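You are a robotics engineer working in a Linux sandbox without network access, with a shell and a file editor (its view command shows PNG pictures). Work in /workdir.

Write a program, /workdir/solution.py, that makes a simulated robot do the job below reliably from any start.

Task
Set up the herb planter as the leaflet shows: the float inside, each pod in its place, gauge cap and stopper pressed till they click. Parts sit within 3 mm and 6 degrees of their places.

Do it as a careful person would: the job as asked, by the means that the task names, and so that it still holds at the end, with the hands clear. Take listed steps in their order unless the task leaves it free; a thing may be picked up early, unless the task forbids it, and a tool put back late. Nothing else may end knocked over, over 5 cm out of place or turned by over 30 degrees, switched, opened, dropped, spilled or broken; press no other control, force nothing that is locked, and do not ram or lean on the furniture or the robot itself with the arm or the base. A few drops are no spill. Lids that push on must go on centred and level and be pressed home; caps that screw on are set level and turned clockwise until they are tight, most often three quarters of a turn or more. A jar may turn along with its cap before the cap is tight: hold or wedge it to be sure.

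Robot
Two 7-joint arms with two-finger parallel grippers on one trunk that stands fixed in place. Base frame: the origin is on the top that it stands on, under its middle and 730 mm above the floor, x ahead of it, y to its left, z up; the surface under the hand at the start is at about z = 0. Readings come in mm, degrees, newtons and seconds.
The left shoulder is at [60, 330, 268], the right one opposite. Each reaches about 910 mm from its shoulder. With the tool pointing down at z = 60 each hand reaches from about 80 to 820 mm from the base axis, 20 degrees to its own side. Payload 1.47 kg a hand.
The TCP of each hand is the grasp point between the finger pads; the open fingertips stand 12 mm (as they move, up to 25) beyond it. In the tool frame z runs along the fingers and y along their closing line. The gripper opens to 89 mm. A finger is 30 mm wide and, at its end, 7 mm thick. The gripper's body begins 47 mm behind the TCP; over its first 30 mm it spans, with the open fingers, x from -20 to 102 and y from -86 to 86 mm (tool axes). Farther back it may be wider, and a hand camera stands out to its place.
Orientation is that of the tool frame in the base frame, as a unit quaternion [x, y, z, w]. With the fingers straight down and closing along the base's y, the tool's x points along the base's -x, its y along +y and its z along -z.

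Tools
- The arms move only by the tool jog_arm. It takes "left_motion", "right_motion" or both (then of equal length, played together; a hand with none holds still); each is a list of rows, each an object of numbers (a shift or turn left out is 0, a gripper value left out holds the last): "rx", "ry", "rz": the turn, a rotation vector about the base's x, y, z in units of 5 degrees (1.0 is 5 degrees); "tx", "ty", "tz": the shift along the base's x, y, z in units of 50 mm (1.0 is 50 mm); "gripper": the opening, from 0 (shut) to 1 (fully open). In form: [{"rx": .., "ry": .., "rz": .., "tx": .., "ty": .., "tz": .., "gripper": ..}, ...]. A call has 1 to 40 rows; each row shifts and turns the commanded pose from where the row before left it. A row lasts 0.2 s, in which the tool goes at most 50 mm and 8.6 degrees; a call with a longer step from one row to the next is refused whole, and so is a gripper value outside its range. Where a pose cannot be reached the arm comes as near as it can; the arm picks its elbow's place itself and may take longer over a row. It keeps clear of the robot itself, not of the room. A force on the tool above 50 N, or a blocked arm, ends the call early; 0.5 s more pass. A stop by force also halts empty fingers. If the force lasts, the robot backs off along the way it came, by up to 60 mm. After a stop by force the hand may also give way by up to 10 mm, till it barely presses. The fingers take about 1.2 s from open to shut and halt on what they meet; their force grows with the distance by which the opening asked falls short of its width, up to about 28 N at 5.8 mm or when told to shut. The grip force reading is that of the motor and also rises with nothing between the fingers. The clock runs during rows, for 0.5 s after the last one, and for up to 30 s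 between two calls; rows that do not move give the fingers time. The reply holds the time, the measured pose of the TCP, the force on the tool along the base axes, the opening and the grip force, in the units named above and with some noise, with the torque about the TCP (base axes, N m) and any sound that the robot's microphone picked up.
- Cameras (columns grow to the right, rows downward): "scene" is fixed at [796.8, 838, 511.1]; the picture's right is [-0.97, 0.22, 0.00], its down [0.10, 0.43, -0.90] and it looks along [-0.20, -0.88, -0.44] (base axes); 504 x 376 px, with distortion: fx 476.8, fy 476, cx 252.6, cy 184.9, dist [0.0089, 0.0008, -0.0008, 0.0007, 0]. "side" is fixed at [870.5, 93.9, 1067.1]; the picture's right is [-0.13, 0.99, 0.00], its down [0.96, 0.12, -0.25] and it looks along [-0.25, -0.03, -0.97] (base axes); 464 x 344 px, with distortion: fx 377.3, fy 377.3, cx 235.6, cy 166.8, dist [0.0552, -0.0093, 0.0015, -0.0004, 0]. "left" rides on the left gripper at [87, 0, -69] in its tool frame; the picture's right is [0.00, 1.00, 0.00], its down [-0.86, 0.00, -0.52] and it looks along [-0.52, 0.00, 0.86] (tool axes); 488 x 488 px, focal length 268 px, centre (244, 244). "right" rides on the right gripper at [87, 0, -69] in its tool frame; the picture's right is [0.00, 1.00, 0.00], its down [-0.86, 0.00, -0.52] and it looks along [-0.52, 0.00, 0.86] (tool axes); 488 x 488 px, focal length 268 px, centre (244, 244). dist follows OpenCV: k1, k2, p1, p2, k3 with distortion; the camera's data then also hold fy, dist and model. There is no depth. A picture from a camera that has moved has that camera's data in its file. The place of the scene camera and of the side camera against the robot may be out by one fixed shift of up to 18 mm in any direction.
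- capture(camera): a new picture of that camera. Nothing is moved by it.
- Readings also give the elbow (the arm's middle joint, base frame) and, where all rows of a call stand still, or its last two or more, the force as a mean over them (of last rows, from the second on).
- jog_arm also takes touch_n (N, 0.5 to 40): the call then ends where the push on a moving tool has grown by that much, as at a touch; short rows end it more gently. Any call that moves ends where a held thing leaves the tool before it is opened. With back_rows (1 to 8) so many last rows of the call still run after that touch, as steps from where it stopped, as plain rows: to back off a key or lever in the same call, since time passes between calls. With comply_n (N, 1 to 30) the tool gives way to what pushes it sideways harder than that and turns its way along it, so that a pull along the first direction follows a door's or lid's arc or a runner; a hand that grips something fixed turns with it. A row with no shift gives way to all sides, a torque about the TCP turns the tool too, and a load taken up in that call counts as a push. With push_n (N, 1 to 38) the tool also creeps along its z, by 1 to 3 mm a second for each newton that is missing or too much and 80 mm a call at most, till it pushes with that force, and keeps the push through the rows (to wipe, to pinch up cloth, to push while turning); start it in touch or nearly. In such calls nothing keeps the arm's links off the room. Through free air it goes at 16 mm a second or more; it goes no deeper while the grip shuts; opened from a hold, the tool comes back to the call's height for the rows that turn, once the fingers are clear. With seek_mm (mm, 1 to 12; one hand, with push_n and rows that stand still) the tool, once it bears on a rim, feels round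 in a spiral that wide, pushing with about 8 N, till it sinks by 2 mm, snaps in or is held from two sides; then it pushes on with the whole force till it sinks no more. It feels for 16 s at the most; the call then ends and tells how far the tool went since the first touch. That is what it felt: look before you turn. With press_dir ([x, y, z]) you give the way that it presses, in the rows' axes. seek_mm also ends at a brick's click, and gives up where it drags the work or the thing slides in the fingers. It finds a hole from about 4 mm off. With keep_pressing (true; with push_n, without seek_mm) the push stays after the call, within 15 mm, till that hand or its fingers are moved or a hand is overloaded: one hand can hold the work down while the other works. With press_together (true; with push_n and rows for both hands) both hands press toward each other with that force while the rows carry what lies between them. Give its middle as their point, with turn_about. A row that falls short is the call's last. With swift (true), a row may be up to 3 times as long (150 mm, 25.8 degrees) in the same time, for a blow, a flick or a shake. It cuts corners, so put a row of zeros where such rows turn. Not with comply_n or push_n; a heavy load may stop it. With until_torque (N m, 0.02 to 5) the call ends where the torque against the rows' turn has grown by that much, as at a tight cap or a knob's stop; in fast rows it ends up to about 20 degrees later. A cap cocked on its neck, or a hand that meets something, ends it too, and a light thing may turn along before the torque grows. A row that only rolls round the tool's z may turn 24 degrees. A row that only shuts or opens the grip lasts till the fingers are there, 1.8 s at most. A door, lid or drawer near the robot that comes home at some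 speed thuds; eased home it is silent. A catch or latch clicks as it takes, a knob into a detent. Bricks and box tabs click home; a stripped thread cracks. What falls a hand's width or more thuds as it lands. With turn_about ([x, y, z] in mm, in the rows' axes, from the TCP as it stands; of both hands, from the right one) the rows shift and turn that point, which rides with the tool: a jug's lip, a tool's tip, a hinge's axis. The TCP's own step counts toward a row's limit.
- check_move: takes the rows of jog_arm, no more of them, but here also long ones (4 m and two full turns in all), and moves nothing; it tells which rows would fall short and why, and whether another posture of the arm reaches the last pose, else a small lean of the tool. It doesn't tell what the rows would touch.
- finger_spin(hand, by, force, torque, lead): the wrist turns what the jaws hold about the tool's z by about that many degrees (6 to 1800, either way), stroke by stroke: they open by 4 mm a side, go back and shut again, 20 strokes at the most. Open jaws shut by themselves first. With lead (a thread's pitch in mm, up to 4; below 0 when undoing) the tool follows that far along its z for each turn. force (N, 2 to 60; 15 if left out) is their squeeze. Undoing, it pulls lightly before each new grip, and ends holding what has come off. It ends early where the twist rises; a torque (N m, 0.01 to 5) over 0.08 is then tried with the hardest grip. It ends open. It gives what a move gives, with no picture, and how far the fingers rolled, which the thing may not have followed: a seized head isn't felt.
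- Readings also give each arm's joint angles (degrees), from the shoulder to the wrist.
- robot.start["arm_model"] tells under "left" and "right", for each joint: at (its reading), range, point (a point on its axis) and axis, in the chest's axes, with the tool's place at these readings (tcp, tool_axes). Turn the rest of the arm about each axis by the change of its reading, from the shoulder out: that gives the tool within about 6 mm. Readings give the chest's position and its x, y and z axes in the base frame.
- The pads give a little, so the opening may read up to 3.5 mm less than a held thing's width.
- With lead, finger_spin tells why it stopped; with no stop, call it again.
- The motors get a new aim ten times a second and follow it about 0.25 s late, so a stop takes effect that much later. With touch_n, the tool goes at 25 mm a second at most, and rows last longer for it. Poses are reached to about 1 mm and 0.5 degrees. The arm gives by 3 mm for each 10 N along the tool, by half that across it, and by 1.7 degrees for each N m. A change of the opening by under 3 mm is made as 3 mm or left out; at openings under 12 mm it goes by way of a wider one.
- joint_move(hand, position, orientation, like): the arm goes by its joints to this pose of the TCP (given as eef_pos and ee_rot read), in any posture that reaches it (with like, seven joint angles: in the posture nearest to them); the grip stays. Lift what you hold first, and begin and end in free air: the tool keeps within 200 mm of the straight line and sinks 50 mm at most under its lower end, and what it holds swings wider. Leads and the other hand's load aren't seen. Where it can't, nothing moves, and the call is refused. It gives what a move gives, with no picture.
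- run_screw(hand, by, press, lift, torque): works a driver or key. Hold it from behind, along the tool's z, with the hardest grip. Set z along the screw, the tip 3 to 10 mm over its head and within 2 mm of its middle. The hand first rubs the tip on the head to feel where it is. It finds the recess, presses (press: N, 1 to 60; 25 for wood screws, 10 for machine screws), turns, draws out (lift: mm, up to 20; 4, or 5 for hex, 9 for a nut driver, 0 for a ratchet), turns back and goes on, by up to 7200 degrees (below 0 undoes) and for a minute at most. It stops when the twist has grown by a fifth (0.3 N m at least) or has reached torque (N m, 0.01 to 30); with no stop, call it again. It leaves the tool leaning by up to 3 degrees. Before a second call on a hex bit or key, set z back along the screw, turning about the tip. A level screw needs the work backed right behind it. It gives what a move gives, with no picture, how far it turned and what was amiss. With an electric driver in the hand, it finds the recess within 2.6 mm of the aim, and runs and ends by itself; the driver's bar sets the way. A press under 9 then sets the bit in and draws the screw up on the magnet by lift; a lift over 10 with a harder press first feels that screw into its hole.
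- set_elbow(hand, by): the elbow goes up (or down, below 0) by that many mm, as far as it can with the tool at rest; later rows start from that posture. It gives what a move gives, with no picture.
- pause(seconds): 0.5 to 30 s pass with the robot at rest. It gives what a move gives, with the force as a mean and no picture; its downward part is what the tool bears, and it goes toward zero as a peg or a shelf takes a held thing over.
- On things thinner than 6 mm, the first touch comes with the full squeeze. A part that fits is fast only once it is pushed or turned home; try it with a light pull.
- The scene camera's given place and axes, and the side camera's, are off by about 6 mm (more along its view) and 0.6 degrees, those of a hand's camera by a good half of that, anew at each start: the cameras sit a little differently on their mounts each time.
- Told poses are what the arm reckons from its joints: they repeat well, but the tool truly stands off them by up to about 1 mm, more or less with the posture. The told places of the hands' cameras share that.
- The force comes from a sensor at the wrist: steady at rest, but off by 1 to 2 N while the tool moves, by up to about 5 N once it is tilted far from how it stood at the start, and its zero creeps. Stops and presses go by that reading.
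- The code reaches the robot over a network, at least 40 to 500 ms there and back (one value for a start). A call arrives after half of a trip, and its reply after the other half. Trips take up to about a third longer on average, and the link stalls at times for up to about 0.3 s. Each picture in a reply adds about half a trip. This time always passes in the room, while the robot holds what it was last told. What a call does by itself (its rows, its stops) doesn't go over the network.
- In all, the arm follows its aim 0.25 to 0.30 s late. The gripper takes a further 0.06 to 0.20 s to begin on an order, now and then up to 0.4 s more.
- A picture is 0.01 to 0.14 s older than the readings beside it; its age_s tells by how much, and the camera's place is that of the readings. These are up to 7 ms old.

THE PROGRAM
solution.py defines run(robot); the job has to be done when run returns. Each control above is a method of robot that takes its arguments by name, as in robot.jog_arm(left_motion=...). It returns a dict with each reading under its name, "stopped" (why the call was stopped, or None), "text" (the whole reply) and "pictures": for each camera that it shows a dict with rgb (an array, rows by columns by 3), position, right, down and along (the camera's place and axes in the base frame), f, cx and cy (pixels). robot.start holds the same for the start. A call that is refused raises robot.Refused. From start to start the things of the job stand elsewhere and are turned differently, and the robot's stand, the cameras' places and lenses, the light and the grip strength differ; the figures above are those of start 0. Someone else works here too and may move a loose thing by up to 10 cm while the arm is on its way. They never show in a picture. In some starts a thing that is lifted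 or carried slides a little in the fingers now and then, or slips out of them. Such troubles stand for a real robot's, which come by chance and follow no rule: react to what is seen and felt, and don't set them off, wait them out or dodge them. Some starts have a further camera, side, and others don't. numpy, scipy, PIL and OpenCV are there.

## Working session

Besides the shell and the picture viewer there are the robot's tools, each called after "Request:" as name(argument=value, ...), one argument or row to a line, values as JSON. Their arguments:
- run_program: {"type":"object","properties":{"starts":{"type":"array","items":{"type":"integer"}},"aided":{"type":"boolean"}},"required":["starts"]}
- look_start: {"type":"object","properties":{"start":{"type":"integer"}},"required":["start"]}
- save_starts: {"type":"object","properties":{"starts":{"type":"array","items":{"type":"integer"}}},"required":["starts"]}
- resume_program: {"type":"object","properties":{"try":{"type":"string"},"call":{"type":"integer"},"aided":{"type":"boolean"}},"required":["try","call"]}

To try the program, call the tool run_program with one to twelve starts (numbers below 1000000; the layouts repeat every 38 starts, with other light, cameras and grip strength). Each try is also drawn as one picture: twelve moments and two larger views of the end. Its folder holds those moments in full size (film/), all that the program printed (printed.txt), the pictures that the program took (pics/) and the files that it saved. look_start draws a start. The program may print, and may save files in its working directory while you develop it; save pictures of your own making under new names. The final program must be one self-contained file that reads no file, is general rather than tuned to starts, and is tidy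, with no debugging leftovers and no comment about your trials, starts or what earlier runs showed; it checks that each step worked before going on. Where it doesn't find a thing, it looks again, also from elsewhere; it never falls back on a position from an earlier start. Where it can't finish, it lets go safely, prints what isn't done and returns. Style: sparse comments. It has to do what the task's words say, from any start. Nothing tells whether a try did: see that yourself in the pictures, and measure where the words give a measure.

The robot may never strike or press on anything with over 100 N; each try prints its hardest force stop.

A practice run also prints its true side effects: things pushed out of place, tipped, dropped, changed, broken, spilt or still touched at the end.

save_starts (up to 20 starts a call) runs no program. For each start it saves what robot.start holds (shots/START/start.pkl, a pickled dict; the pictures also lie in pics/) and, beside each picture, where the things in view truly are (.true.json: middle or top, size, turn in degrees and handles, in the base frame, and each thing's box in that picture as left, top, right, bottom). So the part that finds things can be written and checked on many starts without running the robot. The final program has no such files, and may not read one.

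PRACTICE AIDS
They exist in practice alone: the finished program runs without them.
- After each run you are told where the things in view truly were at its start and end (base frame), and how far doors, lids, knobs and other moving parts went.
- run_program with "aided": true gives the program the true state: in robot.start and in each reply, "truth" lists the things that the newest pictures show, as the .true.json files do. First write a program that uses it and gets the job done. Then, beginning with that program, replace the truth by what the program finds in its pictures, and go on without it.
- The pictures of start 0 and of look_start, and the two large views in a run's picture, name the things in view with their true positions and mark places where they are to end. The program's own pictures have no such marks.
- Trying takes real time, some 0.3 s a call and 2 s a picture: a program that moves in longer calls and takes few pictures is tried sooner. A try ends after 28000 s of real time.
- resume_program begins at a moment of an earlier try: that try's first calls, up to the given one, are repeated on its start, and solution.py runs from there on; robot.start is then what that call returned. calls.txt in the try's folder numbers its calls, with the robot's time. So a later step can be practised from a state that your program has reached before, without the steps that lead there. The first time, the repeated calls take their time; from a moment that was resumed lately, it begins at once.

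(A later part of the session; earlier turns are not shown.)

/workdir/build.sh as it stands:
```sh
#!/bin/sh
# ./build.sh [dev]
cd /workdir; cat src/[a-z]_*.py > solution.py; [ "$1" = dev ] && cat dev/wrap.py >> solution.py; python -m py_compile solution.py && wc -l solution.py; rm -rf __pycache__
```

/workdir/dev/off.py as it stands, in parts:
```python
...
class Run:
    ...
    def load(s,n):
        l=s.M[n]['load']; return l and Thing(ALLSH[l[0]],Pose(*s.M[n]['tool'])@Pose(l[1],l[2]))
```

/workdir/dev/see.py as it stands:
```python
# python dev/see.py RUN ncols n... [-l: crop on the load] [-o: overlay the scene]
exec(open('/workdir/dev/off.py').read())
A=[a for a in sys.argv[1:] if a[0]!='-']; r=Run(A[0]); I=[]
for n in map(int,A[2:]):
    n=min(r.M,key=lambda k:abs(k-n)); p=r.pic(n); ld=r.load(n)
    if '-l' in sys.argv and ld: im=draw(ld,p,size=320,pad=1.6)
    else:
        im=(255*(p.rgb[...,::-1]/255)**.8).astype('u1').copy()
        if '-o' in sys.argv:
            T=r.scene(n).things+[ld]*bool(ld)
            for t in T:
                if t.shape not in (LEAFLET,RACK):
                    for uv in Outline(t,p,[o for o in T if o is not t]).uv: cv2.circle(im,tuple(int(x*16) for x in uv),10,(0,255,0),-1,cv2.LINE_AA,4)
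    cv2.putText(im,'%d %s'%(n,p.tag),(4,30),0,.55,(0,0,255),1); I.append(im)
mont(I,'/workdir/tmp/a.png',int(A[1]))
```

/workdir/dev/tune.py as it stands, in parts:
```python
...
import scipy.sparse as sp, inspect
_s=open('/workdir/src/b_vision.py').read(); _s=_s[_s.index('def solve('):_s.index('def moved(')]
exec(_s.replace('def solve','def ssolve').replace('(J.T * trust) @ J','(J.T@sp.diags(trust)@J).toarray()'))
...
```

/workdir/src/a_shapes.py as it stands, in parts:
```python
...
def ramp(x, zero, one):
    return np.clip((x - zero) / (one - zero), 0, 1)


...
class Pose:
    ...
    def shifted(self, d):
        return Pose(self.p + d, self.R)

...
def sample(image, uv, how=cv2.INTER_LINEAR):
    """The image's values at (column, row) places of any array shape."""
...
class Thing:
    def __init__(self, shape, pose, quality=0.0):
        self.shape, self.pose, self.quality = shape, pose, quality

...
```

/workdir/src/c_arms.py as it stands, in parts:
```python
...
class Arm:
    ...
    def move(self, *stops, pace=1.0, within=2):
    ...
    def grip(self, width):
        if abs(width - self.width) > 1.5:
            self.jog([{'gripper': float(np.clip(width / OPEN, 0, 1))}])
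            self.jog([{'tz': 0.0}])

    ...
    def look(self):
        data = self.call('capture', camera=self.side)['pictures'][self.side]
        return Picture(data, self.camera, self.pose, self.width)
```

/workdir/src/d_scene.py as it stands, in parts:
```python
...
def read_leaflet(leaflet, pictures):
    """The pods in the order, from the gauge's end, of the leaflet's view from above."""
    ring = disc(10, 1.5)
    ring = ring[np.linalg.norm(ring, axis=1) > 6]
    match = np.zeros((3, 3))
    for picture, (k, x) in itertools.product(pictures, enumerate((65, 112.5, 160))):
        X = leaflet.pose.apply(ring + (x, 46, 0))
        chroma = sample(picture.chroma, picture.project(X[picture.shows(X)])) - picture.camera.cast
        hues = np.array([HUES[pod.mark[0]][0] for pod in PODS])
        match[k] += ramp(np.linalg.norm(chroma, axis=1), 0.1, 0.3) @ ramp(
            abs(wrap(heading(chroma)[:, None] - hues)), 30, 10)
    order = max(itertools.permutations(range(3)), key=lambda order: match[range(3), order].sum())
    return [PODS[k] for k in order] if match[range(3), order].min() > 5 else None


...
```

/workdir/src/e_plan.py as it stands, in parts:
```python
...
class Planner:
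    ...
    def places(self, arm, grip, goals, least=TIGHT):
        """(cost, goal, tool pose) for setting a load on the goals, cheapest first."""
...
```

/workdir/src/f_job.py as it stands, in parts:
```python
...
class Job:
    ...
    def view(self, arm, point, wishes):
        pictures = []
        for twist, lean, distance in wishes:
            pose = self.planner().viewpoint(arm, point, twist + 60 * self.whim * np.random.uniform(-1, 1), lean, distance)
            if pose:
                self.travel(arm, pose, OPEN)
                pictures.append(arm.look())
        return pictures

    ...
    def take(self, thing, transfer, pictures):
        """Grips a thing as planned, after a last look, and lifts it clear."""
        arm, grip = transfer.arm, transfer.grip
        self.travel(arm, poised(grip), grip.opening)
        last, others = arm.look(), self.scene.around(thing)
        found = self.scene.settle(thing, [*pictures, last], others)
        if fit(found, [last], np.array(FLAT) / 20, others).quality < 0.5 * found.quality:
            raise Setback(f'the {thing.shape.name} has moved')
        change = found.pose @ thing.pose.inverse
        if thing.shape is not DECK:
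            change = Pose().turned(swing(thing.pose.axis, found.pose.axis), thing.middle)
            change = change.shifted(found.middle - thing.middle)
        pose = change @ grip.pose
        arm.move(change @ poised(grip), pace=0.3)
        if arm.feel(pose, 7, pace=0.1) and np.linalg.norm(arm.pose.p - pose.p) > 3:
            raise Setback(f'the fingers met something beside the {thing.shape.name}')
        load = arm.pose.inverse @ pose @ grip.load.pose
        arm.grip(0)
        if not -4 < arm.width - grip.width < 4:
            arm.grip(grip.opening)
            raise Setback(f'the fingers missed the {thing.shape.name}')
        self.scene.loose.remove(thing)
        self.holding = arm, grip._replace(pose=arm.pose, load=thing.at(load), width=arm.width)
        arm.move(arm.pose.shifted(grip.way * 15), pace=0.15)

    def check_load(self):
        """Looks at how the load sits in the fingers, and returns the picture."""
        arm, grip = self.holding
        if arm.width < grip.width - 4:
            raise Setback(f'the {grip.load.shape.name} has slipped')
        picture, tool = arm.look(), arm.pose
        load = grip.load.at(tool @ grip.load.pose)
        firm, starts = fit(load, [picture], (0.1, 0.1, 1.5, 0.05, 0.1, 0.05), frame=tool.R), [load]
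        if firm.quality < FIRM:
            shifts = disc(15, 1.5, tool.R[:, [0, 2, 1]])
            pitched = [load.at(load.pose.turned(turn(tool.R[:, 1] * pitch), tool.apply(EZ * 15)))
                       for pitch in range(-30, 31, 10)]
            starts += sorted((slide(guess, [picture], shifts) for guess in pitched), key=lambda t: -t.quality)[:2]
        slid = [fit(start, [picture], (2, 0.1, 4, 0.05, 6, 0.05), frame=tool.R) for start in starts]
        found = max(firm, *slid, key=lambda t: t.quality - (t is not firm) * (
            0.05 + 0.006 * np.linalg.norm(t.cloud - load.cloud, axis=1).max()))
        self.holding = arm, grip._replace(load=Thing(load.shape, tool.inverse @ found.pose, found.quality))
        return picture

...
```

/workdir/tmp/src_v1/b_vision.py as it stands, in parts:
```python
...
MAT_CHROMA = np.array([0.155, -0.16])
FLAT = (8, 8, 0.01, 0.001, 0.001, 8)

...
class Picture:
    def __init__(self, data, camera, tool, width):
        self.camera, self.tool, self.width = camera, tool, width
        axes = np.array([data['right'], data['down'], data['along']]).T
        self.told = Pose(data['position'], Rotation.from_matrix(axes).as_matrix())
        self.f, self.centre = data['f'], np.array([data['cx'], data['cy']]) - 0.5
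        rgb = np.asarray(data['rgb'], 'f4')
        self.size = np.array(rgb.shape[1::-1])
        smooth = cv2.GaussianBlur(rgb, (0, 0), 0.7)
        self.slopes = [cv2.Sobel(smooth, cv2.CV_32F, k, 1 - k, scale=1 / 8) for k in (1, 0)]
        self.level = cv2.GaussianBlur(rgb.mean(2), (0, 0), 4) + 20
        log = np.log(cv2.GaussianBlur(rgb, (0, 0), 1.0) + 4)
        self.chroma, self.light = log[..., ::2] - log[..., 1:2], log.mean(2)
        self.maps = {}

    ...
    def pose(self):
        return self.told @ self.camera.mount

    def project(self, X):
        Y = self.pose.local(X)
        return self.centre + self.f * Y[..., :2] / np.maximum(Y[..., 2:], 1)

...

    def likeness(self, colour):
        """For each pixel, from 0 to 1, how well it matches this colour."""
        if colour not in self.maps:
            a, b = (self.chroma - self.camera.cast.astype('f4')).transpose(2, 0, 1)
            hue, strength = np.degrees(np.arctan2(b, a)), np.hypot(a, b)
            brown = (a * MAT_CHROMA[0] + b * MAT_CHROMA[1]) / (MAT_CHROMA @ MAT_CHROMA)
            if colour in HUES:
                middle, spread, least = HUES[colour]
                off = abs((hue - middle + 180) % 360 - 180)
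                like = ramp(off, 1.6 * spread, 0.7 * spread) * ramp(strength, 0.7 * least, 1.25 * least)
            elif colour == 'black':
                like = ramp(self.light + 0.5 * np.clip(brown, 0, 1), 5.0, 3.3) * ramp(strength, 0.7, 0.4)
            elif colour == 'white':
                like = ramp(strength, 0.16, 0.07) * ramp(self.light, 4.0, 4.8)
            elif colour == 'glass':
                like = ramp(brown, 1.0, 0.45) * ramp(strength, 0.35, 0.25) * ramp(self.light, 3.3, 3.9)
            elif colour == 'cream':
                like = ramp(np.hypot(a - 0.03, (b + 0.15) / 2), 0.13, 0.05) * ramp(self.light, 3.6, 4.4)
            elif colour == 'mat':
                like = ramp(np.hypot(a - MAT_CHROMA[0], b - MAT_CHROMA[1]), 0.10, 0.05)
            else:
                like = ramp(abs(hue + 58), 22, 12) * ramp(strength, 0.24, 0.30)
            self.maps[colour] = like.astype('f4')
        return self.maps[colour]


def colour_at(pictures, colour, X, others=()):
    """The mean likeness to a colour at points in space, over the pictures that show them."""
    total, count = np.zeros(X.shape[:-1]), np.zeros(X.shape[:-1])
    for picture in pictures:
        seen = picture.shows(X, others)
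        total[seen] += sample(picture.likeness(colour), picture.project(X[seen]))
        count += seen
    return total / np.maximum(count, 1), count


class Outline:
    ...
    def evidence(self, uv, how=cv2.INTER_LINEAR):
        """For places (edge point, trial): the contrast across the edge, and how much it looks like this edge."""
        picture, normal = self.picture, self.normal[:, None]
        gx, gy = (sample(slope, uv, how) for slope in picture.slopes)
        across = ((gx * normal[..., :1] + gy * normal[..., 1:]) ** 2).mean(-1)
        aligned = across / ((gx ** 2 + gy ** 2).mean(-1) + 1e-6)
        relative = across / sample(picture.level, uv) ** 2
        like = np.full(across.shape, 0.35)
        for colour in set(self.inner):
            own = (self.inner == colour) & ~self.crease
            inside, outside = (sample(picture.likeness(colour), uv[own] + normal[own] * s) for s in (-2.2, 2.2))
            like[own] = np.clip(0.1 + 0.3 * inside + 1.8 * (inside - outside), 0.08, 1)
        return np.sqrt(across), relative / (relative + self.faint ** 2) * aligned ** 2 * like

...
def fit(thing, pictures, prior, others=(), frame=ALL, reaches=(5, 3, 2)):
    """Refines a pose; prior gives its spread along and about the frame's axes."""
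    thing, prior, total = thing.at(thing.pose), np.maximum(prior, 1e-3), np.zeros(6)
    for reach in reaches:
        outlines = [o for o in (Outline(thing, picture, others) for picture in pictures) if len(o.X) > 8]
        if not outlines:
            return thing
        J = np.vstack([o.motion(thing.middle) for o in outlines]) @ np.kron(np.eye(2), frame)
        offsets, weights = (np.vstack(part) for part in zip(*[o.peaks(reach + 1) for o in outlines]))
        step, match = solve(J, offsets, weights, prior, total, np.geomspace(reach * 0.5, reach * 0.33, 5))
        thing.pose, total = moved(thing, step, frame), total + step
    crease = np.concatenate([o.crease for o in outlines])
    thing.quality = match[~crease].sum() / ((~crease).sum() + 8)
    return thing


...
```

View /workdir/runs/016_start18/film.png

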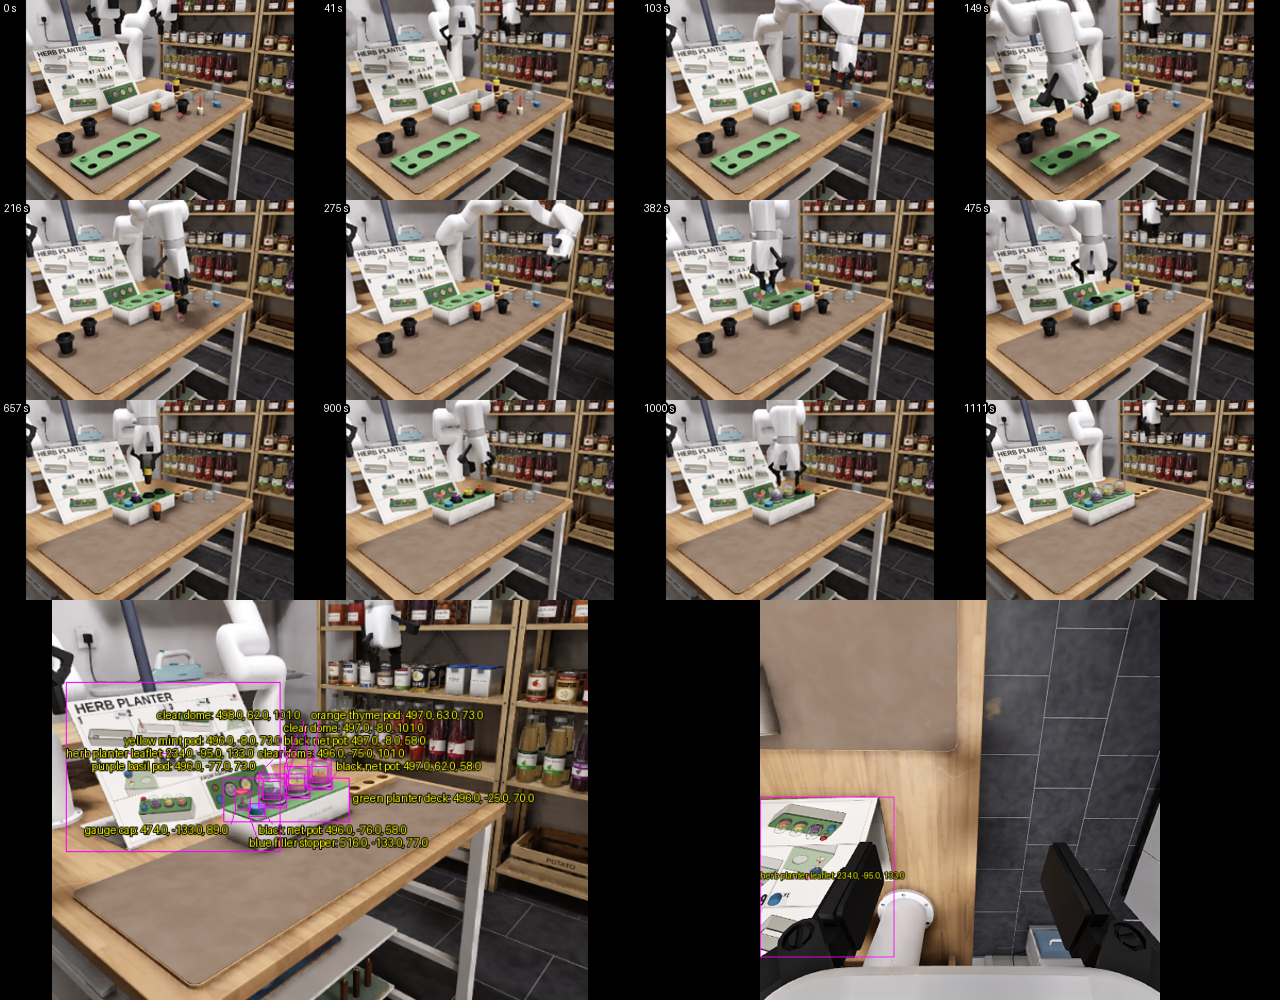

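```bash
cd /workdir; OMP_NUM_THREADS=1 python dev/see.py 016_start18 5 427 429 457 274 158 569 571 601 603 637 -l && echo ok
```

```text
ok
```

View /workdir/tmp/a.png

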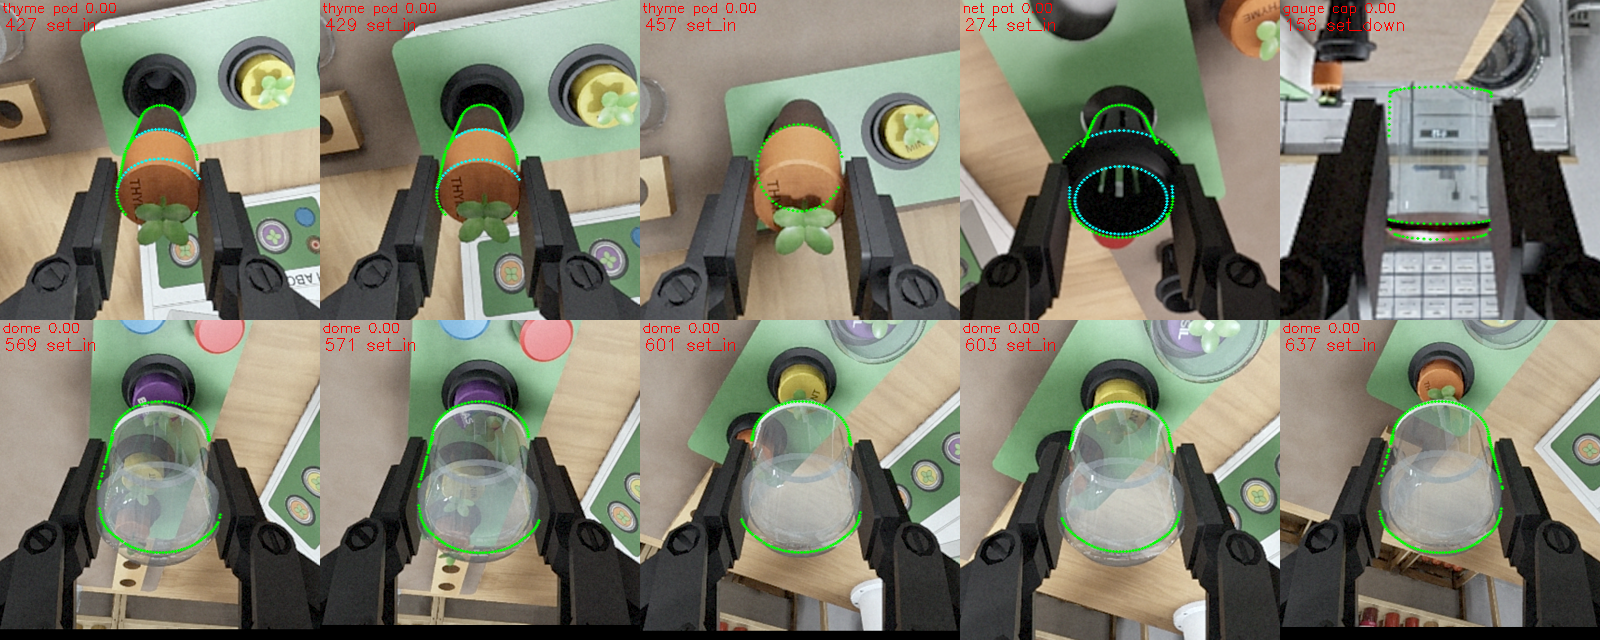

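```bash
cd /workdir; python - <<'E'
def sub(f,a,b):
    s=open(f).read(); assert s.count(a)==1,(f,a,s.count(a)); open(f,'w').write(s.replace(a,b))
sub('src/a_shapes.py',"self.shape, self.pose, self.quality = shape, pose, quality","self.shape, self.pose, self.quality, self.support = shape, pose, quality, 0")
sub('src/b_vision.py',"    thing.quality = match[~crease].sum() / ((~crease).sum() + 8)\n","    thing.quality, thing.support = match[~crease].sum() / ((~crease).sum() + 8), match.sum()\n")
sub('src/f_job.py','''key=lambda t: t.quality - (t is not firm) * (
            0.05 + 0.006 * np.linalg.norm(t.cloud - load.cloud, axis=1).max()))''','''key=lambda t: t.support / (1 + (t is not firm) * (
            0.3 + 0.02 * np.linalg.norm(t.cloud - load.cloud, axis=1).max())))''')
sub('src/f_job.py','''        arm.move(arm.pose.shifted(grip.way * 15), pace=0.15)''','''        arm.look()
        arm.move(arm.pose.shifted(grip.way * 15), pace=0.15)''')
E
./build.sh dev; cat > dev/sum.sh <<'E'
#!/bin/sh
# dev/sum.sh RUNPREFIX : one-line events per run
for d in /workdir/runs/$1_start*; do echo "## $(basename $d) $(tail -1 $d/trace.txt) | $(tail -1 $d/printed.txt | cut -c1-150)"
grep -E 'SETBACK|NOT |GONE|NEW|thud|left the tool|force on the tool [^c]|blocked' $d/trace.txt | cut -c1-150 | uniq -f1 | head -${2:-14}; done
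E
chmod +x dev/sum.sh
```

```text
1735 solution.py
```

Request:
run_program(
  starts=[114,119,121,122,130,150,115,116],
  aided=true,
)

```text
start 114: the simulator could not run this start; take another

start 119: the simulator could not run this start; take another

start 121: the simulator could not run this start; take another

start 122: the simulator could not run this start; take another

start 130: the simulator could not run this start; take another

start 150: the simulator could not run this start; take another

start 115: the simulator could not run this start; take another

start 116: the simulator could not run this start; take another
```

```bash
cd /workdir; ls runs | tail -10; for d in runs/017*; do echo $d $(ls $d | tr '\n' ' ') ; tail -2 $d/trace.txt 2>/dev/null | cut -c1-150; done; free -m; df -h /workdir /tmp | cat; du -sh runs; ps aux --sort=-%mem | head -5 | cut -c1-150
```

```text
014_start18
016_start18
017_start114
017_start115
017_start116
017_start119
017_start121
017_start122
017_start130
017_start150
runs/017_start114 pics printed.txt solution.py trace.txt
  51     planter q0.88 d [-0.1  0.6  0. ] 0.00 err[ 0.  -0.2 -0.
runs/017_start115 pics printed.txt solution.py trace.txt
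  51     planter q0.66 d [ 1.5  0.5 -0. ] 0.32 err[ 0.3 -0.2 -0.
runs/017_start116 pics printed.txt solution.py trace.txt
  51     planter q0.88 d [-0.2  0.  -0. ] -0.06 err[ 0.3  0.3 -0.
runs/017_start119 pics printed.txt solution.py trace.txt
  51     planter q0.90 d [-0.2 -0.2 -0. ] -0.04 err[ 0.6 -0.2 -0.
runs/017_start121 pics printed.txt solution.py trace.txt
  51     planter q0.85 d [-0.  -0.8 -0. ] -0.05 err[ 0.6 -0.  -0.
runs/017_start122 pics printed.txt solution.py trace.txt
  51     planter q0.90 d [-0.1  0.   0. ] 0.05 err[-0.7  0.1  0.
runs/017_start130 pics printed.txt solution.py trace.txt
  51     planter q0.91 d [-0.1  0.2 -0. ] -0.05 err[ 1.2  0.2 -0.
runs/017_start150 pics printed.txt solution.py trace.txt
  51     planter q0.88 d [ 0.3 -0.5 -0. ] 0.06 err[ 0.3 -0.3 -0.
               total        used        free      shared  buff/cache   available
Mem:            3984         295        3771          13          84        3689
Swap:              0           0           0
Filesystem      Size  Used Avail Use% Mounted on
/dev/vda        252G  2.3G   79G   3% /
/dev/vda        252G  2.3G   79G   3% /
758M	runs
USER       PID %CPU %MEM    VSZ   RSS TTY      STAT START   TIME COMMAND
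root         1  0.3  0.3  66520 14028 ?        S<Ll 16:19   0:44 /process_api --firecracker-init --addr 0.0.0.0:2024 --max-ws-buffer-size 32768 --bloc
agent     4683  0.0  0.1   7112  4240 ?        R    19:57   0:00 ps aux --sort=-%mem
agent     4685  0.0  0.0   7696  3384 ?        S    19:57   0:00 cut -c1-150
```

```bash
cd /workdir; grep -n 'likeness\|\.chroma\|\.light\|\.level\|\.slopes' src/*.py | cut -c1-60; python - <<'E'
def sub(f,a,b):
    s=open(f).read(); assert s.count(a)==1,(f,a,s.count(a)); open(f,'w').write(s.replace(a,b))
f='src/b_vision.py'
sub(f,'''        self.slopes = [cv2.Sobel(smooth, cv2.CV_32F, k, 1 - k, scale=1 / 8) for k in (1, 0)]
        self.level = cv2.GaussianBlur(rgb.mean(2), (0, 0), 4) + 20
''','''        self.slopes = [cv2.Sobel(smooth, cv2.CV_32F, k, 1 - k, scale=SLOPE_UNITS / 8).astype('i2') for k in (1, 0)]
        self.level = cv2.GaussianBlur(rgb.mean(2), (0, 0), 4).astype('u1')
''')
sub(f,"self.chroma, self.light = log[..., ::2] - log[..., 1:2], log.mean(2)","self.chroma, self.light = (log[..., ::2] - log[..., 1:2]).astype('f2'), log.mean(2).astype('f2')")
sub(f,"FLAT = (8","SLOPE_UNITS = 64\nFLAT = (8")
sub(f,'''    def likeness(self, colour):
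        """For each pixel, from 0 to 1, how well it matches this colour."""''','''    def likeness(self, colour, uv):
        """From 0 to 1, how well the picture matches a colour at these places."""''')
sub(f,"            hue, strength = np.degrees(np.arctan2(b, a)), np.hypot(a, b)\n","            hue, strength, light = np.degrees(np.arctan2(b, a)), np.hypot(a, b), self.light.astype('f4')\n")
s=open(f).read().replace("ramp(self.light","ramp(light"); open(f,'w').write(s)
sub(f,'''            self.maps[colour] = like.astype('f4')
        return self.maps[colour]''','''            self.maps[colour] = (like * 255).astype('u1')
        return sample(self.maps[colour], uv) / 255''')
sub(f,"sample(picture.likeness(colour), picture.project(X[seen]))","picture.likeness(colour, picture.project(X[seen]))")
sub(f,"gx, gy = (sample(slope, uv, how) for slope in picture.slopes)","gx, gy = (sample(slope, uv, how) / np.float32(SLOPE_UNITS) for slope in picture.slopes)")
sub(f,"across / sample(picture.level, uv) ** 2","across / (sample(picture.level, uv) + 20.0) ** 2")
sub(f,"(sample(picture.likeness(colour), uv[own] + normal[own] * s) for s in (-2.2, 2.2))","(picture.likeness(colour, uv[own] + normal[own] * s) for s in (-2.2, 2.2))")
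sub('src/d_scene.py',"sample(picture.chroma, picture","sample(picture.chroma.astype('f4'), picture")
E
OMP_NUM_THREADS=1 python tmp/m1.py; ./build.sh dev
```

```text
src/b_vision.py:50:        self.slopes = [cv2.Sobel(smooth, 
src/b_vision.py:51:        self.level = cv2.GaussianBlur(rgb
src/b_vision.py:53:        self.chroma, self.light = log[...
src/b_vision.py:91:    def likeness(self, colour):
src/b_vision.py:94:            a, b = (self.chroma - self.ca
src/b_vision.py:102:                like = ramp(self.light +
src/b_vision.py:104:                like = ramp(strength, 0.
src/b_vision.py:106:                like = ramp(brown, 1.0, 
src/b_vision.py:108:                like = ramp(np.hypot(a -
src/b_vision.py:118:    """The mean likeness to a colour at 
src/b_vision.py:122:        total[seen] += sample(picture.li
src/b_vision.py:153:        gx, gy = (sample(slope, uv, how)
src/b_vision.py:156:        relative = across / sample(pictu
src/b_vision.py:160:            inside, outside = (sample(pi
src/d_scene.py:12:    chroma = np.vstack([p.chroma[:280:4, :
src/d_scene.py:57:        chroma = sample(picture.chroma, pi
import 83 peak 84 0.5s
pics 220 peak 220 1.1s
mat 232 peak 233 2.4s
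leaf 239 peak 238 4.0s
deck 238 peak 256 6.1s
table 257 peak 257 11.4s
stock 306 peak 322 49.8s
[('deck', np.float64(0.92)), ('stopper', np.float64(0.68)), ('basil pod', np.float64(0.52)), ('mint pod', np.float64(0.63)), ('thyme pod', np.float64(0.6)), ('float', np.float64(0.73)), ('net pot', np.float64(0.63)), ('net pot', np.float64(0.54)), ('net pot', np.float64(0.52)), ('gauge cap', np.float64(0.48)), ('dome', np.float64(0.69)), ('dome', np.float64(0.59)), ('dome', np.float64(0.54))]
1736 solution.py
```

Request:
run_program(
  starts=[114,119,121,122,130,150,115,116],
  aided=true,
)

```text
start 114: the program ran to its end; ended at 983 s after 578 calls; force stops 0; side effects: none; picture: runs/018_start114/film.png
truly, at the start (base frame, mm): level float middle [689.0, 38.0, 48.0], turned -155.0 degrees; green planter deck middle [645.0, -290.0, 18.0], turned 90.0 degrees; black net pot middle [544.0, -418.0, 36.0], turned -39.0 degrees; purple basil pod middle [688.0, 155.0, 47.0], turned 174.0 degrees; clear dome middle [605.0, -9.0, 34.0], turned 114.0 degrees; black net pot middle [495.0, -317.0, 36.0], turned 90.0 degrees; yellow mint pod middle [514.0, 391.0, 47.0], turned 173.0 degrees; clear dome middle [547.0, 209.0, 34.0], turned -13.0 degrees; black net pot middle [537.0, -222.0, 36.0], turned 169.0 degrees; orange thyme pod middle [635.0, 87.0, 47.0], turned -60.0 degrees; clear dome middle [633.0, 327.0, 34.0], turned -97.0 degrees; gauge cap middle [733.0, 141.0, 21.0], turned -1.0 degrees; blue filler stopper middle [684.0, 206.0, 19.0], turned -83.0 degrees; herb planter leaflet middle [217.0, -29.0, 133.0], turned 106.0 degrees; white planter tank middle [495.0, -25.0, 38.0], turned 90.0 degrees; brown potting mat middle [585.0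, -25.0, 12.0], turned 90.0 degrees
truly, at the end (base frame, mm): level float middle [474.0, -132.0, 53.0], turned 136.0 degrees; green planter deck middle [495.0, -25.0, 70.0], turned 90.0 degrees; black net pot middle [496.0, -77.0, 58.0], turned 26.0 degrees; purple basil pod middle [495.0, -76.0, 73.0], turned 166.0 degrees; clear dome middle [496.0, -77.0, 101.0], turned 164.0 degrees; black net pot middle [496.0, 63.0, 58.0], turned 100.0 degrees; yellow mint pod middle [497.0, -9.0, 73.0], turned 160.0 degrees; clear dome middle [496.0, 63.0, 101.0], turned -63.0 degrees; black net pot middle [496.0, -8.0, 58.0], turned 179.0 degrees; orange thyme pod middle [496.0, 62.0, 73.0], turned -50.0 degrees; clear dome middle [496.0, -7.0, 101.0], turned -104.0 degrees; gauge cap middle [473.0, -133.0, 89.0], turned 104.0 degrees; blue filler stopper middle [515.0, -133.0, 77.0], turned -33.0 degrees
The planter is set up.

start 119: the program ran to its end; ended at 1419 s after 775 calls; force stops 0; side effects: none; picture: runs/018_start119/film.png
truly, at the start (base frame, mm): level float middle [665.0, 29.0, 48.0], turned 25.0 degrees; green planter deck middle [645.0, -190.0, 18.0], turned 90.0 degrees; black net pot middle [527.0, -295.0, 36.0], turned -73.0 degrees; purple basil pod middle [544.0, 386.0, 47.0], turned 86.0 degrees; clear dome middle [634.0, 93.0, 34.0], turned 6.0 degrees; black net pot middle [550.0, -210.0, 36.0], turned 168.0 degrees; yellow mint pod middle [357.0, 169.0, 16.0], turned 119.0 degrees; clear dome middle [536.0, 303.0, 34.0], turned -100.0 degrees; black net pot middle [495.0, -129.0, 36.0], turned 90.0 degrees; orange thyme pod middle [604.0, 257.0, 47.0], turned 23.0 degrees; clear dome middle [604.0,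 467.0, 34.0], turned -94.0 degrees; gauge cap middle [668.0, 177.0, 21.0], turned -112.0 degrees; blue filler stopper middle [730.0, 120.0, 19.0], turned 102.0 degrees; white planter tank middle [495.0, 75.0, 38.0], turned 90.0 degrees; herb planter leaflet middle [229.0, -22.0, 133.0], turned 103.0 degrees; brown potting mat middle [585.0, 75.0, 12.0], turned 90.0 degrees
truly, at the end (base frame, mm): level float middle [476.0, -35.0, 53.0], turned -46.0 degrees; green planter deck middle [500.0, 72.0, 70.0], turned 89.0 degrees; black net pot middle [501.0, 89.0, 58.0], turned -61.0 degrees; purple basil pod middle [499.0, 18.0, 73.0], turned 16.0 degrees; clear dome middle [499.0, 20.0, 101.0], turned -4.0 degrees; black net pot middle [499.0, 19.0, 58.0], turned 177.0 degrees; yellow mint pod middle [502.0, 88.0, 73.0], turned -114.0 degrees; clear dome middle [501.0, 89.0, 101.0], turned -151.0 degrees; black net pot middle [502.0, 160.0, 58.0], turned 100.0 degrees; orange thyme pod middle [502.0, 158.0, 73.0], turned 54.0 degrees; clear dome middle [502.0, 160.0, 101.0], turned -101.0 degrees; gauge cap middle [476.0, -36.0, 89.0], turned -69.0 degrees; blue filler stopper middle [518.0, -37.0, 77.0], turned 91.0 degrees
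Trying again: the gauge cap has moved
Trying again: the dome does not go in
The planter is set up.

start 121: the program ran to its end; ended at 1698 s after 882 calls; force stops 0; side effects: none; picture: runs/018_start121/film.png
truly, at the start (base frame, mm): level float middle [692.0, 101.0, 48.0], turned -52.0 degrees; green planter deck middle [649.0, -325.0, 18.0], turned -91.0 degrees; black net pot middle [527.0, -400.0, 36.0], turned -108.0 degrees; purple basil pod middle [532.0, 295.0, 47.0], turned -98.0 degrees; clear dome middle [546.0, 232.0, 34.0], turned -20.0 degrees; black net pot middle [495.0, -317.0, 36.0], turned 90.0 degrees; yellow mint pod middle [388.0, 269.0, 39.0], turned 76.0 degrees; clear dome middle [622.0, 227.0, 34.0], turned 87.0 degrees; black net pot middle [495.0, -229.0, 36.0], turned 90.0 degrees; orange thyme pod middle [616.0, 70.0, 47.0], turned -170.0 degrees; clear dome middle [717.0, 381.0, 34.0], turned 113.0 degrees; gauge cap middle [711.0, 257.0, 21.0], turned 82.0 degrees; blue filler stopper middle [692.0, -13.0, 19.0], turned 107.0 degrees; herb planter leaflet middle [243.0, -116.0, 133.0], turned 89.0 degrees; white planter tank middle [495.0, -25.0, 38.0], turned 90.0 degrees; brown potting mat middle [585.0, -25.0, 12.0], turned 90.0 degrees
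truly, at the end (base frame, mm): level float middle [474.0, -132.0, 53.0], turned -122.0 degrees; green planter deck middle [496.0, -25.0, 70.0], turned 90.0 degrees; black net pot middle [496.0, -77.0, 58.0], turned -37.0 degrees; purple basil pod middle [496.0, -78.0, 73.0], turned -108.0 degrees; clear dome middle [496.0, -6.0, 101.0], turned -70.0 degrees; black net pot middle [496.0, 63.0, 58.0], turned 100.0 degrees; yellow mint pod middle [495.0, -7.0, 73.0], turned 65.0 degrees; clear dome middle [496.0, -77.0, 101.0], turned 57.0 degrees; black net pot middle [496.0, -7.0, 58.0], turned 100.0 degrees; orange thyme pod middle [496.0, 63.0, 73.0], turned -160.0 degrees; clear dome middle [497.0, 63.0, 101.0], turned 103.0 degrees; gauge cap middle [473.0, -133.0, 89.0], turned -83.0 degrees; blue filler stopper middle [515.0, -133.0, 77.0], turned 97.0 degrees; herb planter leaflet middle [243.0, -116.0, 133.0], turned 89.0 degrees; platter middle [390.0, -345.0, -127.0], turned 90.0 degrees
Trying again: the deck has moved
Trying again: the planter is not where it was
Trying again: the planter is not where it was
Trying again: the planter is not where it was
Trying again: the planter is not where it was
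Trying again: the planter is not where it was
The planter is set up.

start 122: the program ran to its end; ended at 1314 s after 651 calls; force stops 0; side effects: none; picture: runs/018_start122/film.png
truly, at the start (base frame, mm): level float middle [703.0, -90.0, 48.0], turned -95.0 degrees; green planter deck middle [645.0, -290.0, 18.0], turned 90.0 degrees; black net pot middle [491.0, -424.0, 36.0], turned -42.0 degrees; purple basil pod middle [711.0, 102.0, 47.0], turned 75.0 degrees; clear dome middle [582.0, 154.0, 34.0], turned -175.0 degrees; black net pot middle [495.0, -317.0, 36.0], turned 90.0 degrees; yellow mint pod middle [369.0, 372.0, 16.0], turned -94.0 degrees; clear dome middle [605.0, 238.0, 34.0], turned 143.0 degrees; black net pot middle [464.0, -221.0, 36.0], turned 142.0 degrees; orange thyme pod middle [496.0, 154.0, 47.0], turned -45.0 degrees; clear dome middle [686.0, 407.0, 31.0], turned 14.0 degrees; gauge cap middle [740.0, -28.0, 21.0], turned 118.0 degrees; blue filler stopper middle [667.0, 163.0, 19.0], turned 127.0 degrees; herb planter leaflet middle [255.0, -90.0, 133.0], turned 81.0 degrees; white planter tank middle [495.0, -25.0, 38.0], turned 90.0 degrees; brown potting mat middle [585.0, -25.0, 12.0], turned 90.0 degrees
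truly, at the end (base frame, mm): level float middle [474.0, -133.0, 53.0], turned -85.0 degrees; green planter deck middle [495.0, -25.0, 70.0], turned 90.0 degrees; black net pot middle [496.0, -76.0, 58.0], turned 28.0 degrees; purple basil pod middle [495.0, -77.0, 73.0], turned 25.0 degrees; clear dome middle [496.0, -77.0, 101.0], turned 175.0 degrees; black net pot middle [496.0, 64.0, 58.0], turned 100.0 degrees; yellow mint pod middle [496.0, -7.0, 73.0], turned 166.0 degrees; clear dome middle [496.0, -7.0, 101.0], turned 133.0 degrees; black net pot middle [496.0, -7.0, 58.0], turned 152.0 degrees; orange thyme pod middle [496.0, 63.0, 73.0], turned -34.0 degrees; clear dome middle [496.0, 64.0, 101.0], turned 5.0 degrees; gauge cap middle [473.0, -133.0, 89.0], turned -37.0 degrees; blue filler stopper middle [515.0, -133.0, 77.0], turned 137.0 degrees; herb planter leaflet middle [255.0, -90.0, 133.0], turned 81.0 degrees
Trying again: there is no way to carry the mint pod
The planter is set up.

start 130: the program ran to its end; ended at 1257 s after 677 calls; force stops 0; side effects: none; picture: runs/018_start130/film.png
truly, at the start (base frame, mm): level float middle [709.0, 85.0, 48.0], turned -34.0 degrees; green planter deck middle [634.0, -190.0, 18.0], turned -81.0 degrees; black net pot middle [495.0, -305.0, 36.0], turned 90.0 degrees; purple basil pod middle [607.0, 371.0, 47.0], turned -65.0 degrees; clear dome middle [593.0, 97.0, 34.0], turned 154.0 degrees; black net pot middle [486.0, -229.0, 36.0], turned -14.0 degrees; yellow mint pod middle [357.0, 303.0, 39.0], turned -147.0 degrees; clear dome middle [600.0, 286.0, 34.0], turned -111.0 degrees; black net pot middle [495.0, -129.0, 36.0], turned 90.0 degrees; orange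 thyme pod middle [504.0, 264.0, 47.0], turned 136.0 degrees; clear dome middle [760.0, 187.0, 32.0], turned -178.0 degrees; gauge cap middle [712.0, 349.0, 21.0], turned -78.0 degrees; blue filler stopper middle [651.0, -18.0, 19.0], turned 81.0 degrees; white planter tank middle [495.0, 75.0, 38.0], turned 90.0 degrees; herb planter leaflet middle [227.0, 15.0, 133.0], turned 75.0 degrees; brown potting mat middle [585.0, 75.0, 12.0], turned 90.0 degrees
truly, at the end (base frame, mm): level float middle [475.0, -33.0, 53.0], turned -104.0 degrees; green planter deck middle [497.0, 75.0, 70.0], turned 90.0 degrees; black net pot middle [497.0, 93.0, 58.0], turned 100.0 degrees; purple basil pod middle [497.0, 22.0, 73.0], turned -134.0 degrees; clear dome middle [497.0, 23.0, 101.0], turned 84.0 degrees; black net pot middle [497.0, 164.0, 58.0], turned -4.0 degrees; yellow mint pod middle [498.0, 92.0, 73.0], turned -156.0 degrees; clear dome middle [498.0, 93.0, 101.0], turned -179.0 degrees; black net pot middle [497.0, 23.0, 58.0], turned 102.0 degrees; orange thyme pod middle [497.0, 163.0, 73.0], turned 146.0 degrees; clear dome middle [497.0, 164.0, 101.0], turned 152.0 degrees; gauge cap middle [475.0, -33.0, 89.0], turned 101.0 degrees; blue filler stopper middle [517.0, -33.0, 77.0], turned 70.0 degrees
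Trying again: the planter is not where it was
Trying again: the dome has moved
The planter is set up.

start 150: the program ran to its end; ended at 1850 s after 994 calls; force stops 0; side effects: none; picture: runs/018_start150/film.png
truly, at the start (base frame, mm): level float middle [691.0, -197.0, 48.0], turned -53.0 degrees; green planter deck middle [610.0, -329.0, 18.0], turned -91.0 degrees; black net pot middle [499.0, -390.0, 36.0], turned 77.0 degrees; purple basil pod middle [687.0, 207.0, 47.0], turned -33.0 degrees; clear dome middle [637.0, -80.0, 34.0], turned -82.0 degrees; black net pot middle [480.0, -298.0, 36.0], turned -3.0 degrees; yellow mint pod middle [274.0, 271.0, 39.0], turned -125.0 degrees; clear dome middle [606.0, 233.0, 34.0], turned 64.0 degrees; black net pot middle [495.0, -229.0, 36.0], turned 90.0 degrees; orange thyme pod middle [480.0, 210.0, 47.0], turned 90.0 degrees; clear dome middle [695.0, 353.0, 34.0], turned -105.0 degrees; gauge cap middle [711.0, 123.0, 21.0], turned 23.0 degrees; blue filler stopper middle [659.0, 39.0, 19.0], turned 121.0 degrees; white planter tank middle [495.0, -25.0, 38.0], turned 90.0 degrees; herb planter leaflet middle [277.0, -108.0, 133.0], turned 83.0 degrees; brown potting mat middle [585.0, -25.0, 12.0], turned 90.0 degrees
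truly, at the end (base frame, mm): level float middle [474.0, -133.0, 53.0], turned -83.0 degrees; green planter deck middle [496.0, -25.0, 70.0], turned 90.0 degrees; black net pot middle [496.0, -7.0, 58.0], turned 87.0 degrees; purple basil pod middle [495.0, -77.0, 73.0], turned -43.0 degrees; clear dome middle [496.0, -76.0, 101.0], turned -72.0 degrees; black net pot middle [496.0, -76.0, 58.0], turned 7.0 degrees; yellow mint pod middle [496.0, -7.0, 73.0], turned -95.0 degrees; clear dome middle [497.0, -6.0, 101.0], turned 54.0 degrees; black net pot middle [496.0, 64.0, 58.0], turned 99.0 degrees; orange thyme pod middle [496.0, 63.0, 73.0], turned 79.0 degrees; clear dome middle [497.0, 64.0, 101.0], turned -115.0 degrees; gauge cap middle [473.0, -133.0, 89.0], turned 76.0 degrees; blue filler stopper middle [515.0, -133.0, 77.0], turned 131.0 degrees; herb planter leaflet middle [277.0, -108.0, 133.0], turned 83.0 degrees
Trying again: the planter is not where it was
Trying again: the planter is not where it was
Trying again: the planter is not where it was
Trying again: the deck has moved
Trying again: the planter is not where it was
Trying again: the planter is not where it was
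Trying again: the planter is not where it was
Trying again: the planter is not where it was
The planter is set up.

start 115: the program ran to its end; ended at 1104 s after 577 calls; force stops 0; side effects: none; picture: runs/018_start115/film.png
truly, at the start (base frame, mm): level float middle [707.0, -70.0, 48.0], turned 44.0 degrees; green planter deck middle [645.0, -290.0, 18.0], turned 90.0 degrees; black net pot middle [542.0, -432.0, 36.0], turned -148.0 degrees; purple basil pod middle [480.0, 270.0, 47.0], turned 90.0 degrees; clear dome middle [634.0, 114.0, 34.0], turned -61.0 degrees; black net pot middle [512.0, -290.0, 36.0], turned 148.0 degrees; yellow mint pod middle [441.0, 348.0, 47.0], turned 85.0 degrees; clear dome middle [553.0, 246.0, 34.0], turned 95.0 degrees; black net pot middle [635.0, -96.0, 36.0], turned 6.0 degrees; orange thyme pod middle [597.0, 26.0, 47.0], turned 29.0 degrees; clear dome middle [660.0, 355.0, 34.0], turned -57.0 degrees; gauge cap middle [717.0, 130.0, 21.0], turned -66.0 degrees; blue filler stopper middle [710.0, -4.0, 19.0], turned -1.0 degrees; herb planter leaflet middle [261.0, -147.0, 133.0], turned 100.0 degrees; white planter tank middle [495.0, -25.0, 38.0], turned 90.0 degrees; brown potting mat middle [585.0, -25.0, 12.0], turned 90.0 degrees
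truly, at the end (base frame, mm): level float middle [474.0, -133.0, 53.0], turned -6.0 degrees; green planter deck middle [496.0, -25.0, 70.0], turned 90.0 degrees; black net pot middle [495.0, -78.0, 58.0], turned -77.0 degrees; purple basil pod middle [495.0, -79.0, 73.0], turned 80.0 degrees; clear dome middle [495.0, -78.0, 101.0], turned -72.0 degrees; black net pot middle [496.0, -8.0, 58.0], turned 158.0 degrees; yellow mint pod middle [496.0, -9.0, 73.0], turned 75.0 degrees; clear dome middle [496.0, -8.0, 101.0], turned 44.0 degrees; black net pot middle [496.0, 62.0, 58.0], turned 16.0 degrees; orange thyme pod middle [495.0, 62.0, 73.0], turned 19.0 degrees; clear dome middle [496.0, 61.0, 101.0], turned -69.0 degrees; gauge cap middle [474.0, -133.0, 89.0], turned 101.0 degrees; blue filler stopper middle [516.0, -133.0, 77.0], turned -31.0 degrees; herb planter leaflet middle [261.0, -147.0, 133.0], turned 100.0 degrees
The planter is set up.

start 116: the program ran to its end; ended at 957 s after 573 calls; force stops 0; side effects: none; picture: runs/018_start116/film.png
truly, at the start (base frame, mm): level float middle [443.0, -187.0, 48.0], turned 12.0 degrees; green planter deck middle [664.0, -287.0, 18.0], turned 104.0 degrees; black net pot middle [541.0, -434.0, 36.0], turned 90.0 degrees; purple basil pod middle [726.0, 318.0, 47.0], turned -168.0 degrees; clear dome middle [619.0, 96.0, 34.0], turned -108.0 degrees; black net pot middle [497.0, -354.0, 36.0], turned -39.0 degrees; yellow mint pod middle [466.0, 385.0, 47.0], turned -100.0 degrees; clear dome middle [592.0, 261.0, 34.0], turned -46.0 degrees; black net pot middle [477.0, -257.0, 36.0], turned 103.0 degrees; orange thyme pod middle [642.0, -55.0, 47.0], turned 45.0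 degrees; clear dome middle [641.0, 393.0, 34.0], turned 68.0 degrees; gauge cap middle [714.0, 24.0, 21.0], turned -115.0 degrees; blue filler stopper middle [734.0, 88.0, 19.0], turned -109.0 degrees; white planter tank middle [495.0, -25.0, 38.0], turned 90.0 degrees; herb planter leaflet middle [236.0, -98.0, 133.0], turned 92.0 degrees; brown potting mat middle [585.0, -25.0, 12.0], turned 90.0 degrees
truly, at the end (base frame, mm): level float middle [474.0, -132.0, 53.0], turned 40.0 degrees; green planter deck middle [496.0, -25.0, 70.0], turned 90.0 degrees; black net pot middle [496.0, -6.0, 58.0], turned 100.0 degrees; purple basil pod middle [496.0, -78.0, 73.0], turned 122.0 degrees; clear dome middle [496.0, -77.0, 101.0], turned -138.0 degrees; black net pot middle [496.0, -77.0, 58.0], turned 32.0 degrees; yellow mint pod middle [497.0, -7.0, 73.0], turned -110.0 degrees; clear dome middle [497.0, 63.0, 101.0], turned -56.0 degrees; black net pot middle [496.0, 63.0, 58.0], turned 113.0 degrees; orange thyme pod middle [496.0, 63.0, 73.0], turned 35.0 degrees; clear dome middle [497.0, -7.0, 101.0], turned 57.0 degrees; gauge cap middle [474.0, -133.0, 89.0], turned -37.0 degrees; blue filler stopper middle [516.0, -133.0, 77.0], turned -119.0 degrees; herb planter leaflet middle [236.0, -98.0, 133.0], turned 92.0 degrees
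The planter is set up.
```

```bash
cd /workdir; dev/sum.sh 018 20; echo; echo "big load errors"; grep -H 'load q' runs/018_*/trace.txt | python -c "
import sys,re,numpy as np
n=0
for l in sys.stdin:
    v=[np.array(x.split(),float) for x in re.findall(r'\[(.*?)\]',l)]; n+=1
    if np.linalg.norm(v[0])>2 or np.linalg.norm(v[2])>2.5: print(l[14:17],l.split(':')[1].strip())
print(n)"
```

```text
## 018_start114  578 end t=983 real 1228 cpu 121 | The planter is set up.
## 018_start115  577 end t=1104 real 1367 cpu 127 | The planter is set up.
## 018_start116  573 end t=957 real 1172 cpu 118 | The planter is set up.
## 018_start119  775 end t=1419 real 1826 cpu 146 | The planter is set up.
 126 SETBACK the gauge cap has moved
 156     GONE gauge cap@[665.5 181.7  20.7] t90 q0.01 err[-25.5 -84.3  -0.3]
 156     NEW gauge cap@[692.4 266.   20.7] t90 q0.46 err[ 1.4 -0.  -0.3]
 617 NOT IN
 648 SETBACK the dome does not go in
## 018_start121  882 end t=1698 real 1793 cpu 174 | The planter is set up.
  90 SETBACK the deck has moved
 121     GONE deck@[ 649.6 -328.    18. ] t0 q0.03 err[ 28.6 -50.   -0. ]
 138 SETBACK the planter is not where it was
## 018_start122  651 end t=1314 real 1506 cpu 132 | The planter is set up.
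 403 SETBACK there is no way to carry the mint pod
## 018_start130  677 end t=1257 real 1434 cpu 135 | The planter is set up.
  98 SETBACK the planter is not where it was
 560 SETBACK the dome has moved
 590     GONE dome@[601.5 287.8  33.5] t0 q0.01 err[-73.5  43.8  -0.5]
 590     NEW dome@[677.1 243.9  33.5] t0 q0.64 err[ 2.1 -0.1 -0.5]
## 018_start150  994 end t=1850 real 1964 cpu 195 | The planter is set up.
 100 SETBACK the planter is not where it was
 255 SETBACK the deck has moved
 284     GONE deck@[ 700.3 -301.4   18. ] t0 q0.05 err[ 49.3 -27.4  -0. ]
 302 SETBACK the planter is not where it was

big load errors
114 373     load q0.36 d [0.  0.  2.5] turn [-0.  0.  0.] err[ 0.4 -1.   2.2]
114 406     load q0.55 d [-0.   0.   2.7] turn [0. 0. 0.] err[-0.1 -0.7 -0. ]
114 503     load q0.57 d [-2.4  0.   3.3] turn [ 0.  -1.5  0. ] err[-0.3  1.1 -4.2]
114 505     load q0.56 d [ 0.  -0.  -0.6] turn [0. 0. 0.] err[-0.4  1.1 -3. ]
115 498     load q0.50 d [-2.8  0.1  1.3] turn [ -0. -10.  -0.] err[ 0.2 -2.  -1.7]
115 500     load q0.47 d [0.  0.  0.9] turn [-0.  0. -0.] err[-0.1 -1.5 -2.2]
115 535     load q0.55 d [-3.5  0.1  3.8] turn [-0.  -1.4 -0. ] err[-1.8  1.6 -3.6]
115 537     load q0.54 d [0.  0.1 0.4] turn [-0.  0. -0.] err[-1.6  1.4 -4. ]
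119 68     load q0.36 d [-0.  -0.2 -2.1] turn [ 0. -0.  0.] err[-0.3 -0.9  2.2]
119 416     load q0.15 d [ 0.  -0.1 -0.2] turn [0. 0. 0.] err[-0.5 -1.7  2.1]
119 559     load q0.49 d [-1.9 -0.   2.2] turn [ 0. -2.  0.] err[-0.1  1.2 -2.5]
119 588     load q0.51 d [-2.7 -0.  -2.7] turn [  0.  -29.5   0. ] err[ 6.4 -8.6 -0.2]
119 590     load q0.34 d [ 0.5 -0.1 -0.5] turn [0.  0.8 0. ] err[ 5.2 -7.2  6.3]
119 619     load q0.24 d [-0.  -0.1 -0.5] turn [ 0. -0.  0.] err[ 5.4 -7.2  6. ]
119 621     load q0.35 d [-0.  -0.1  0.2] turn [ 0. -0.  0.] err[ 4.8 -6.7  6. ]
119 651     load q0.54 d [-0.  -0.  -1.1] turn [ 0. -0.  0.] err[ 7.  -4.5  7. ]
119 706     load q0.45 d [-0.1 -0.  -0.6] turn [-0. -0. -0.] err[ 1.4 -0.6  2.1]
130 639     load q0.49 d [-1.9  0.   3.5] turn [-0.   1.7 -0. ] err[-0.2  0.9 -3. ]
130 641     load q0.56 d [-0.  -0.1 -0.5] turn [-0. -0. -0.] err[-0.1  0.3 -2.5]
259
```

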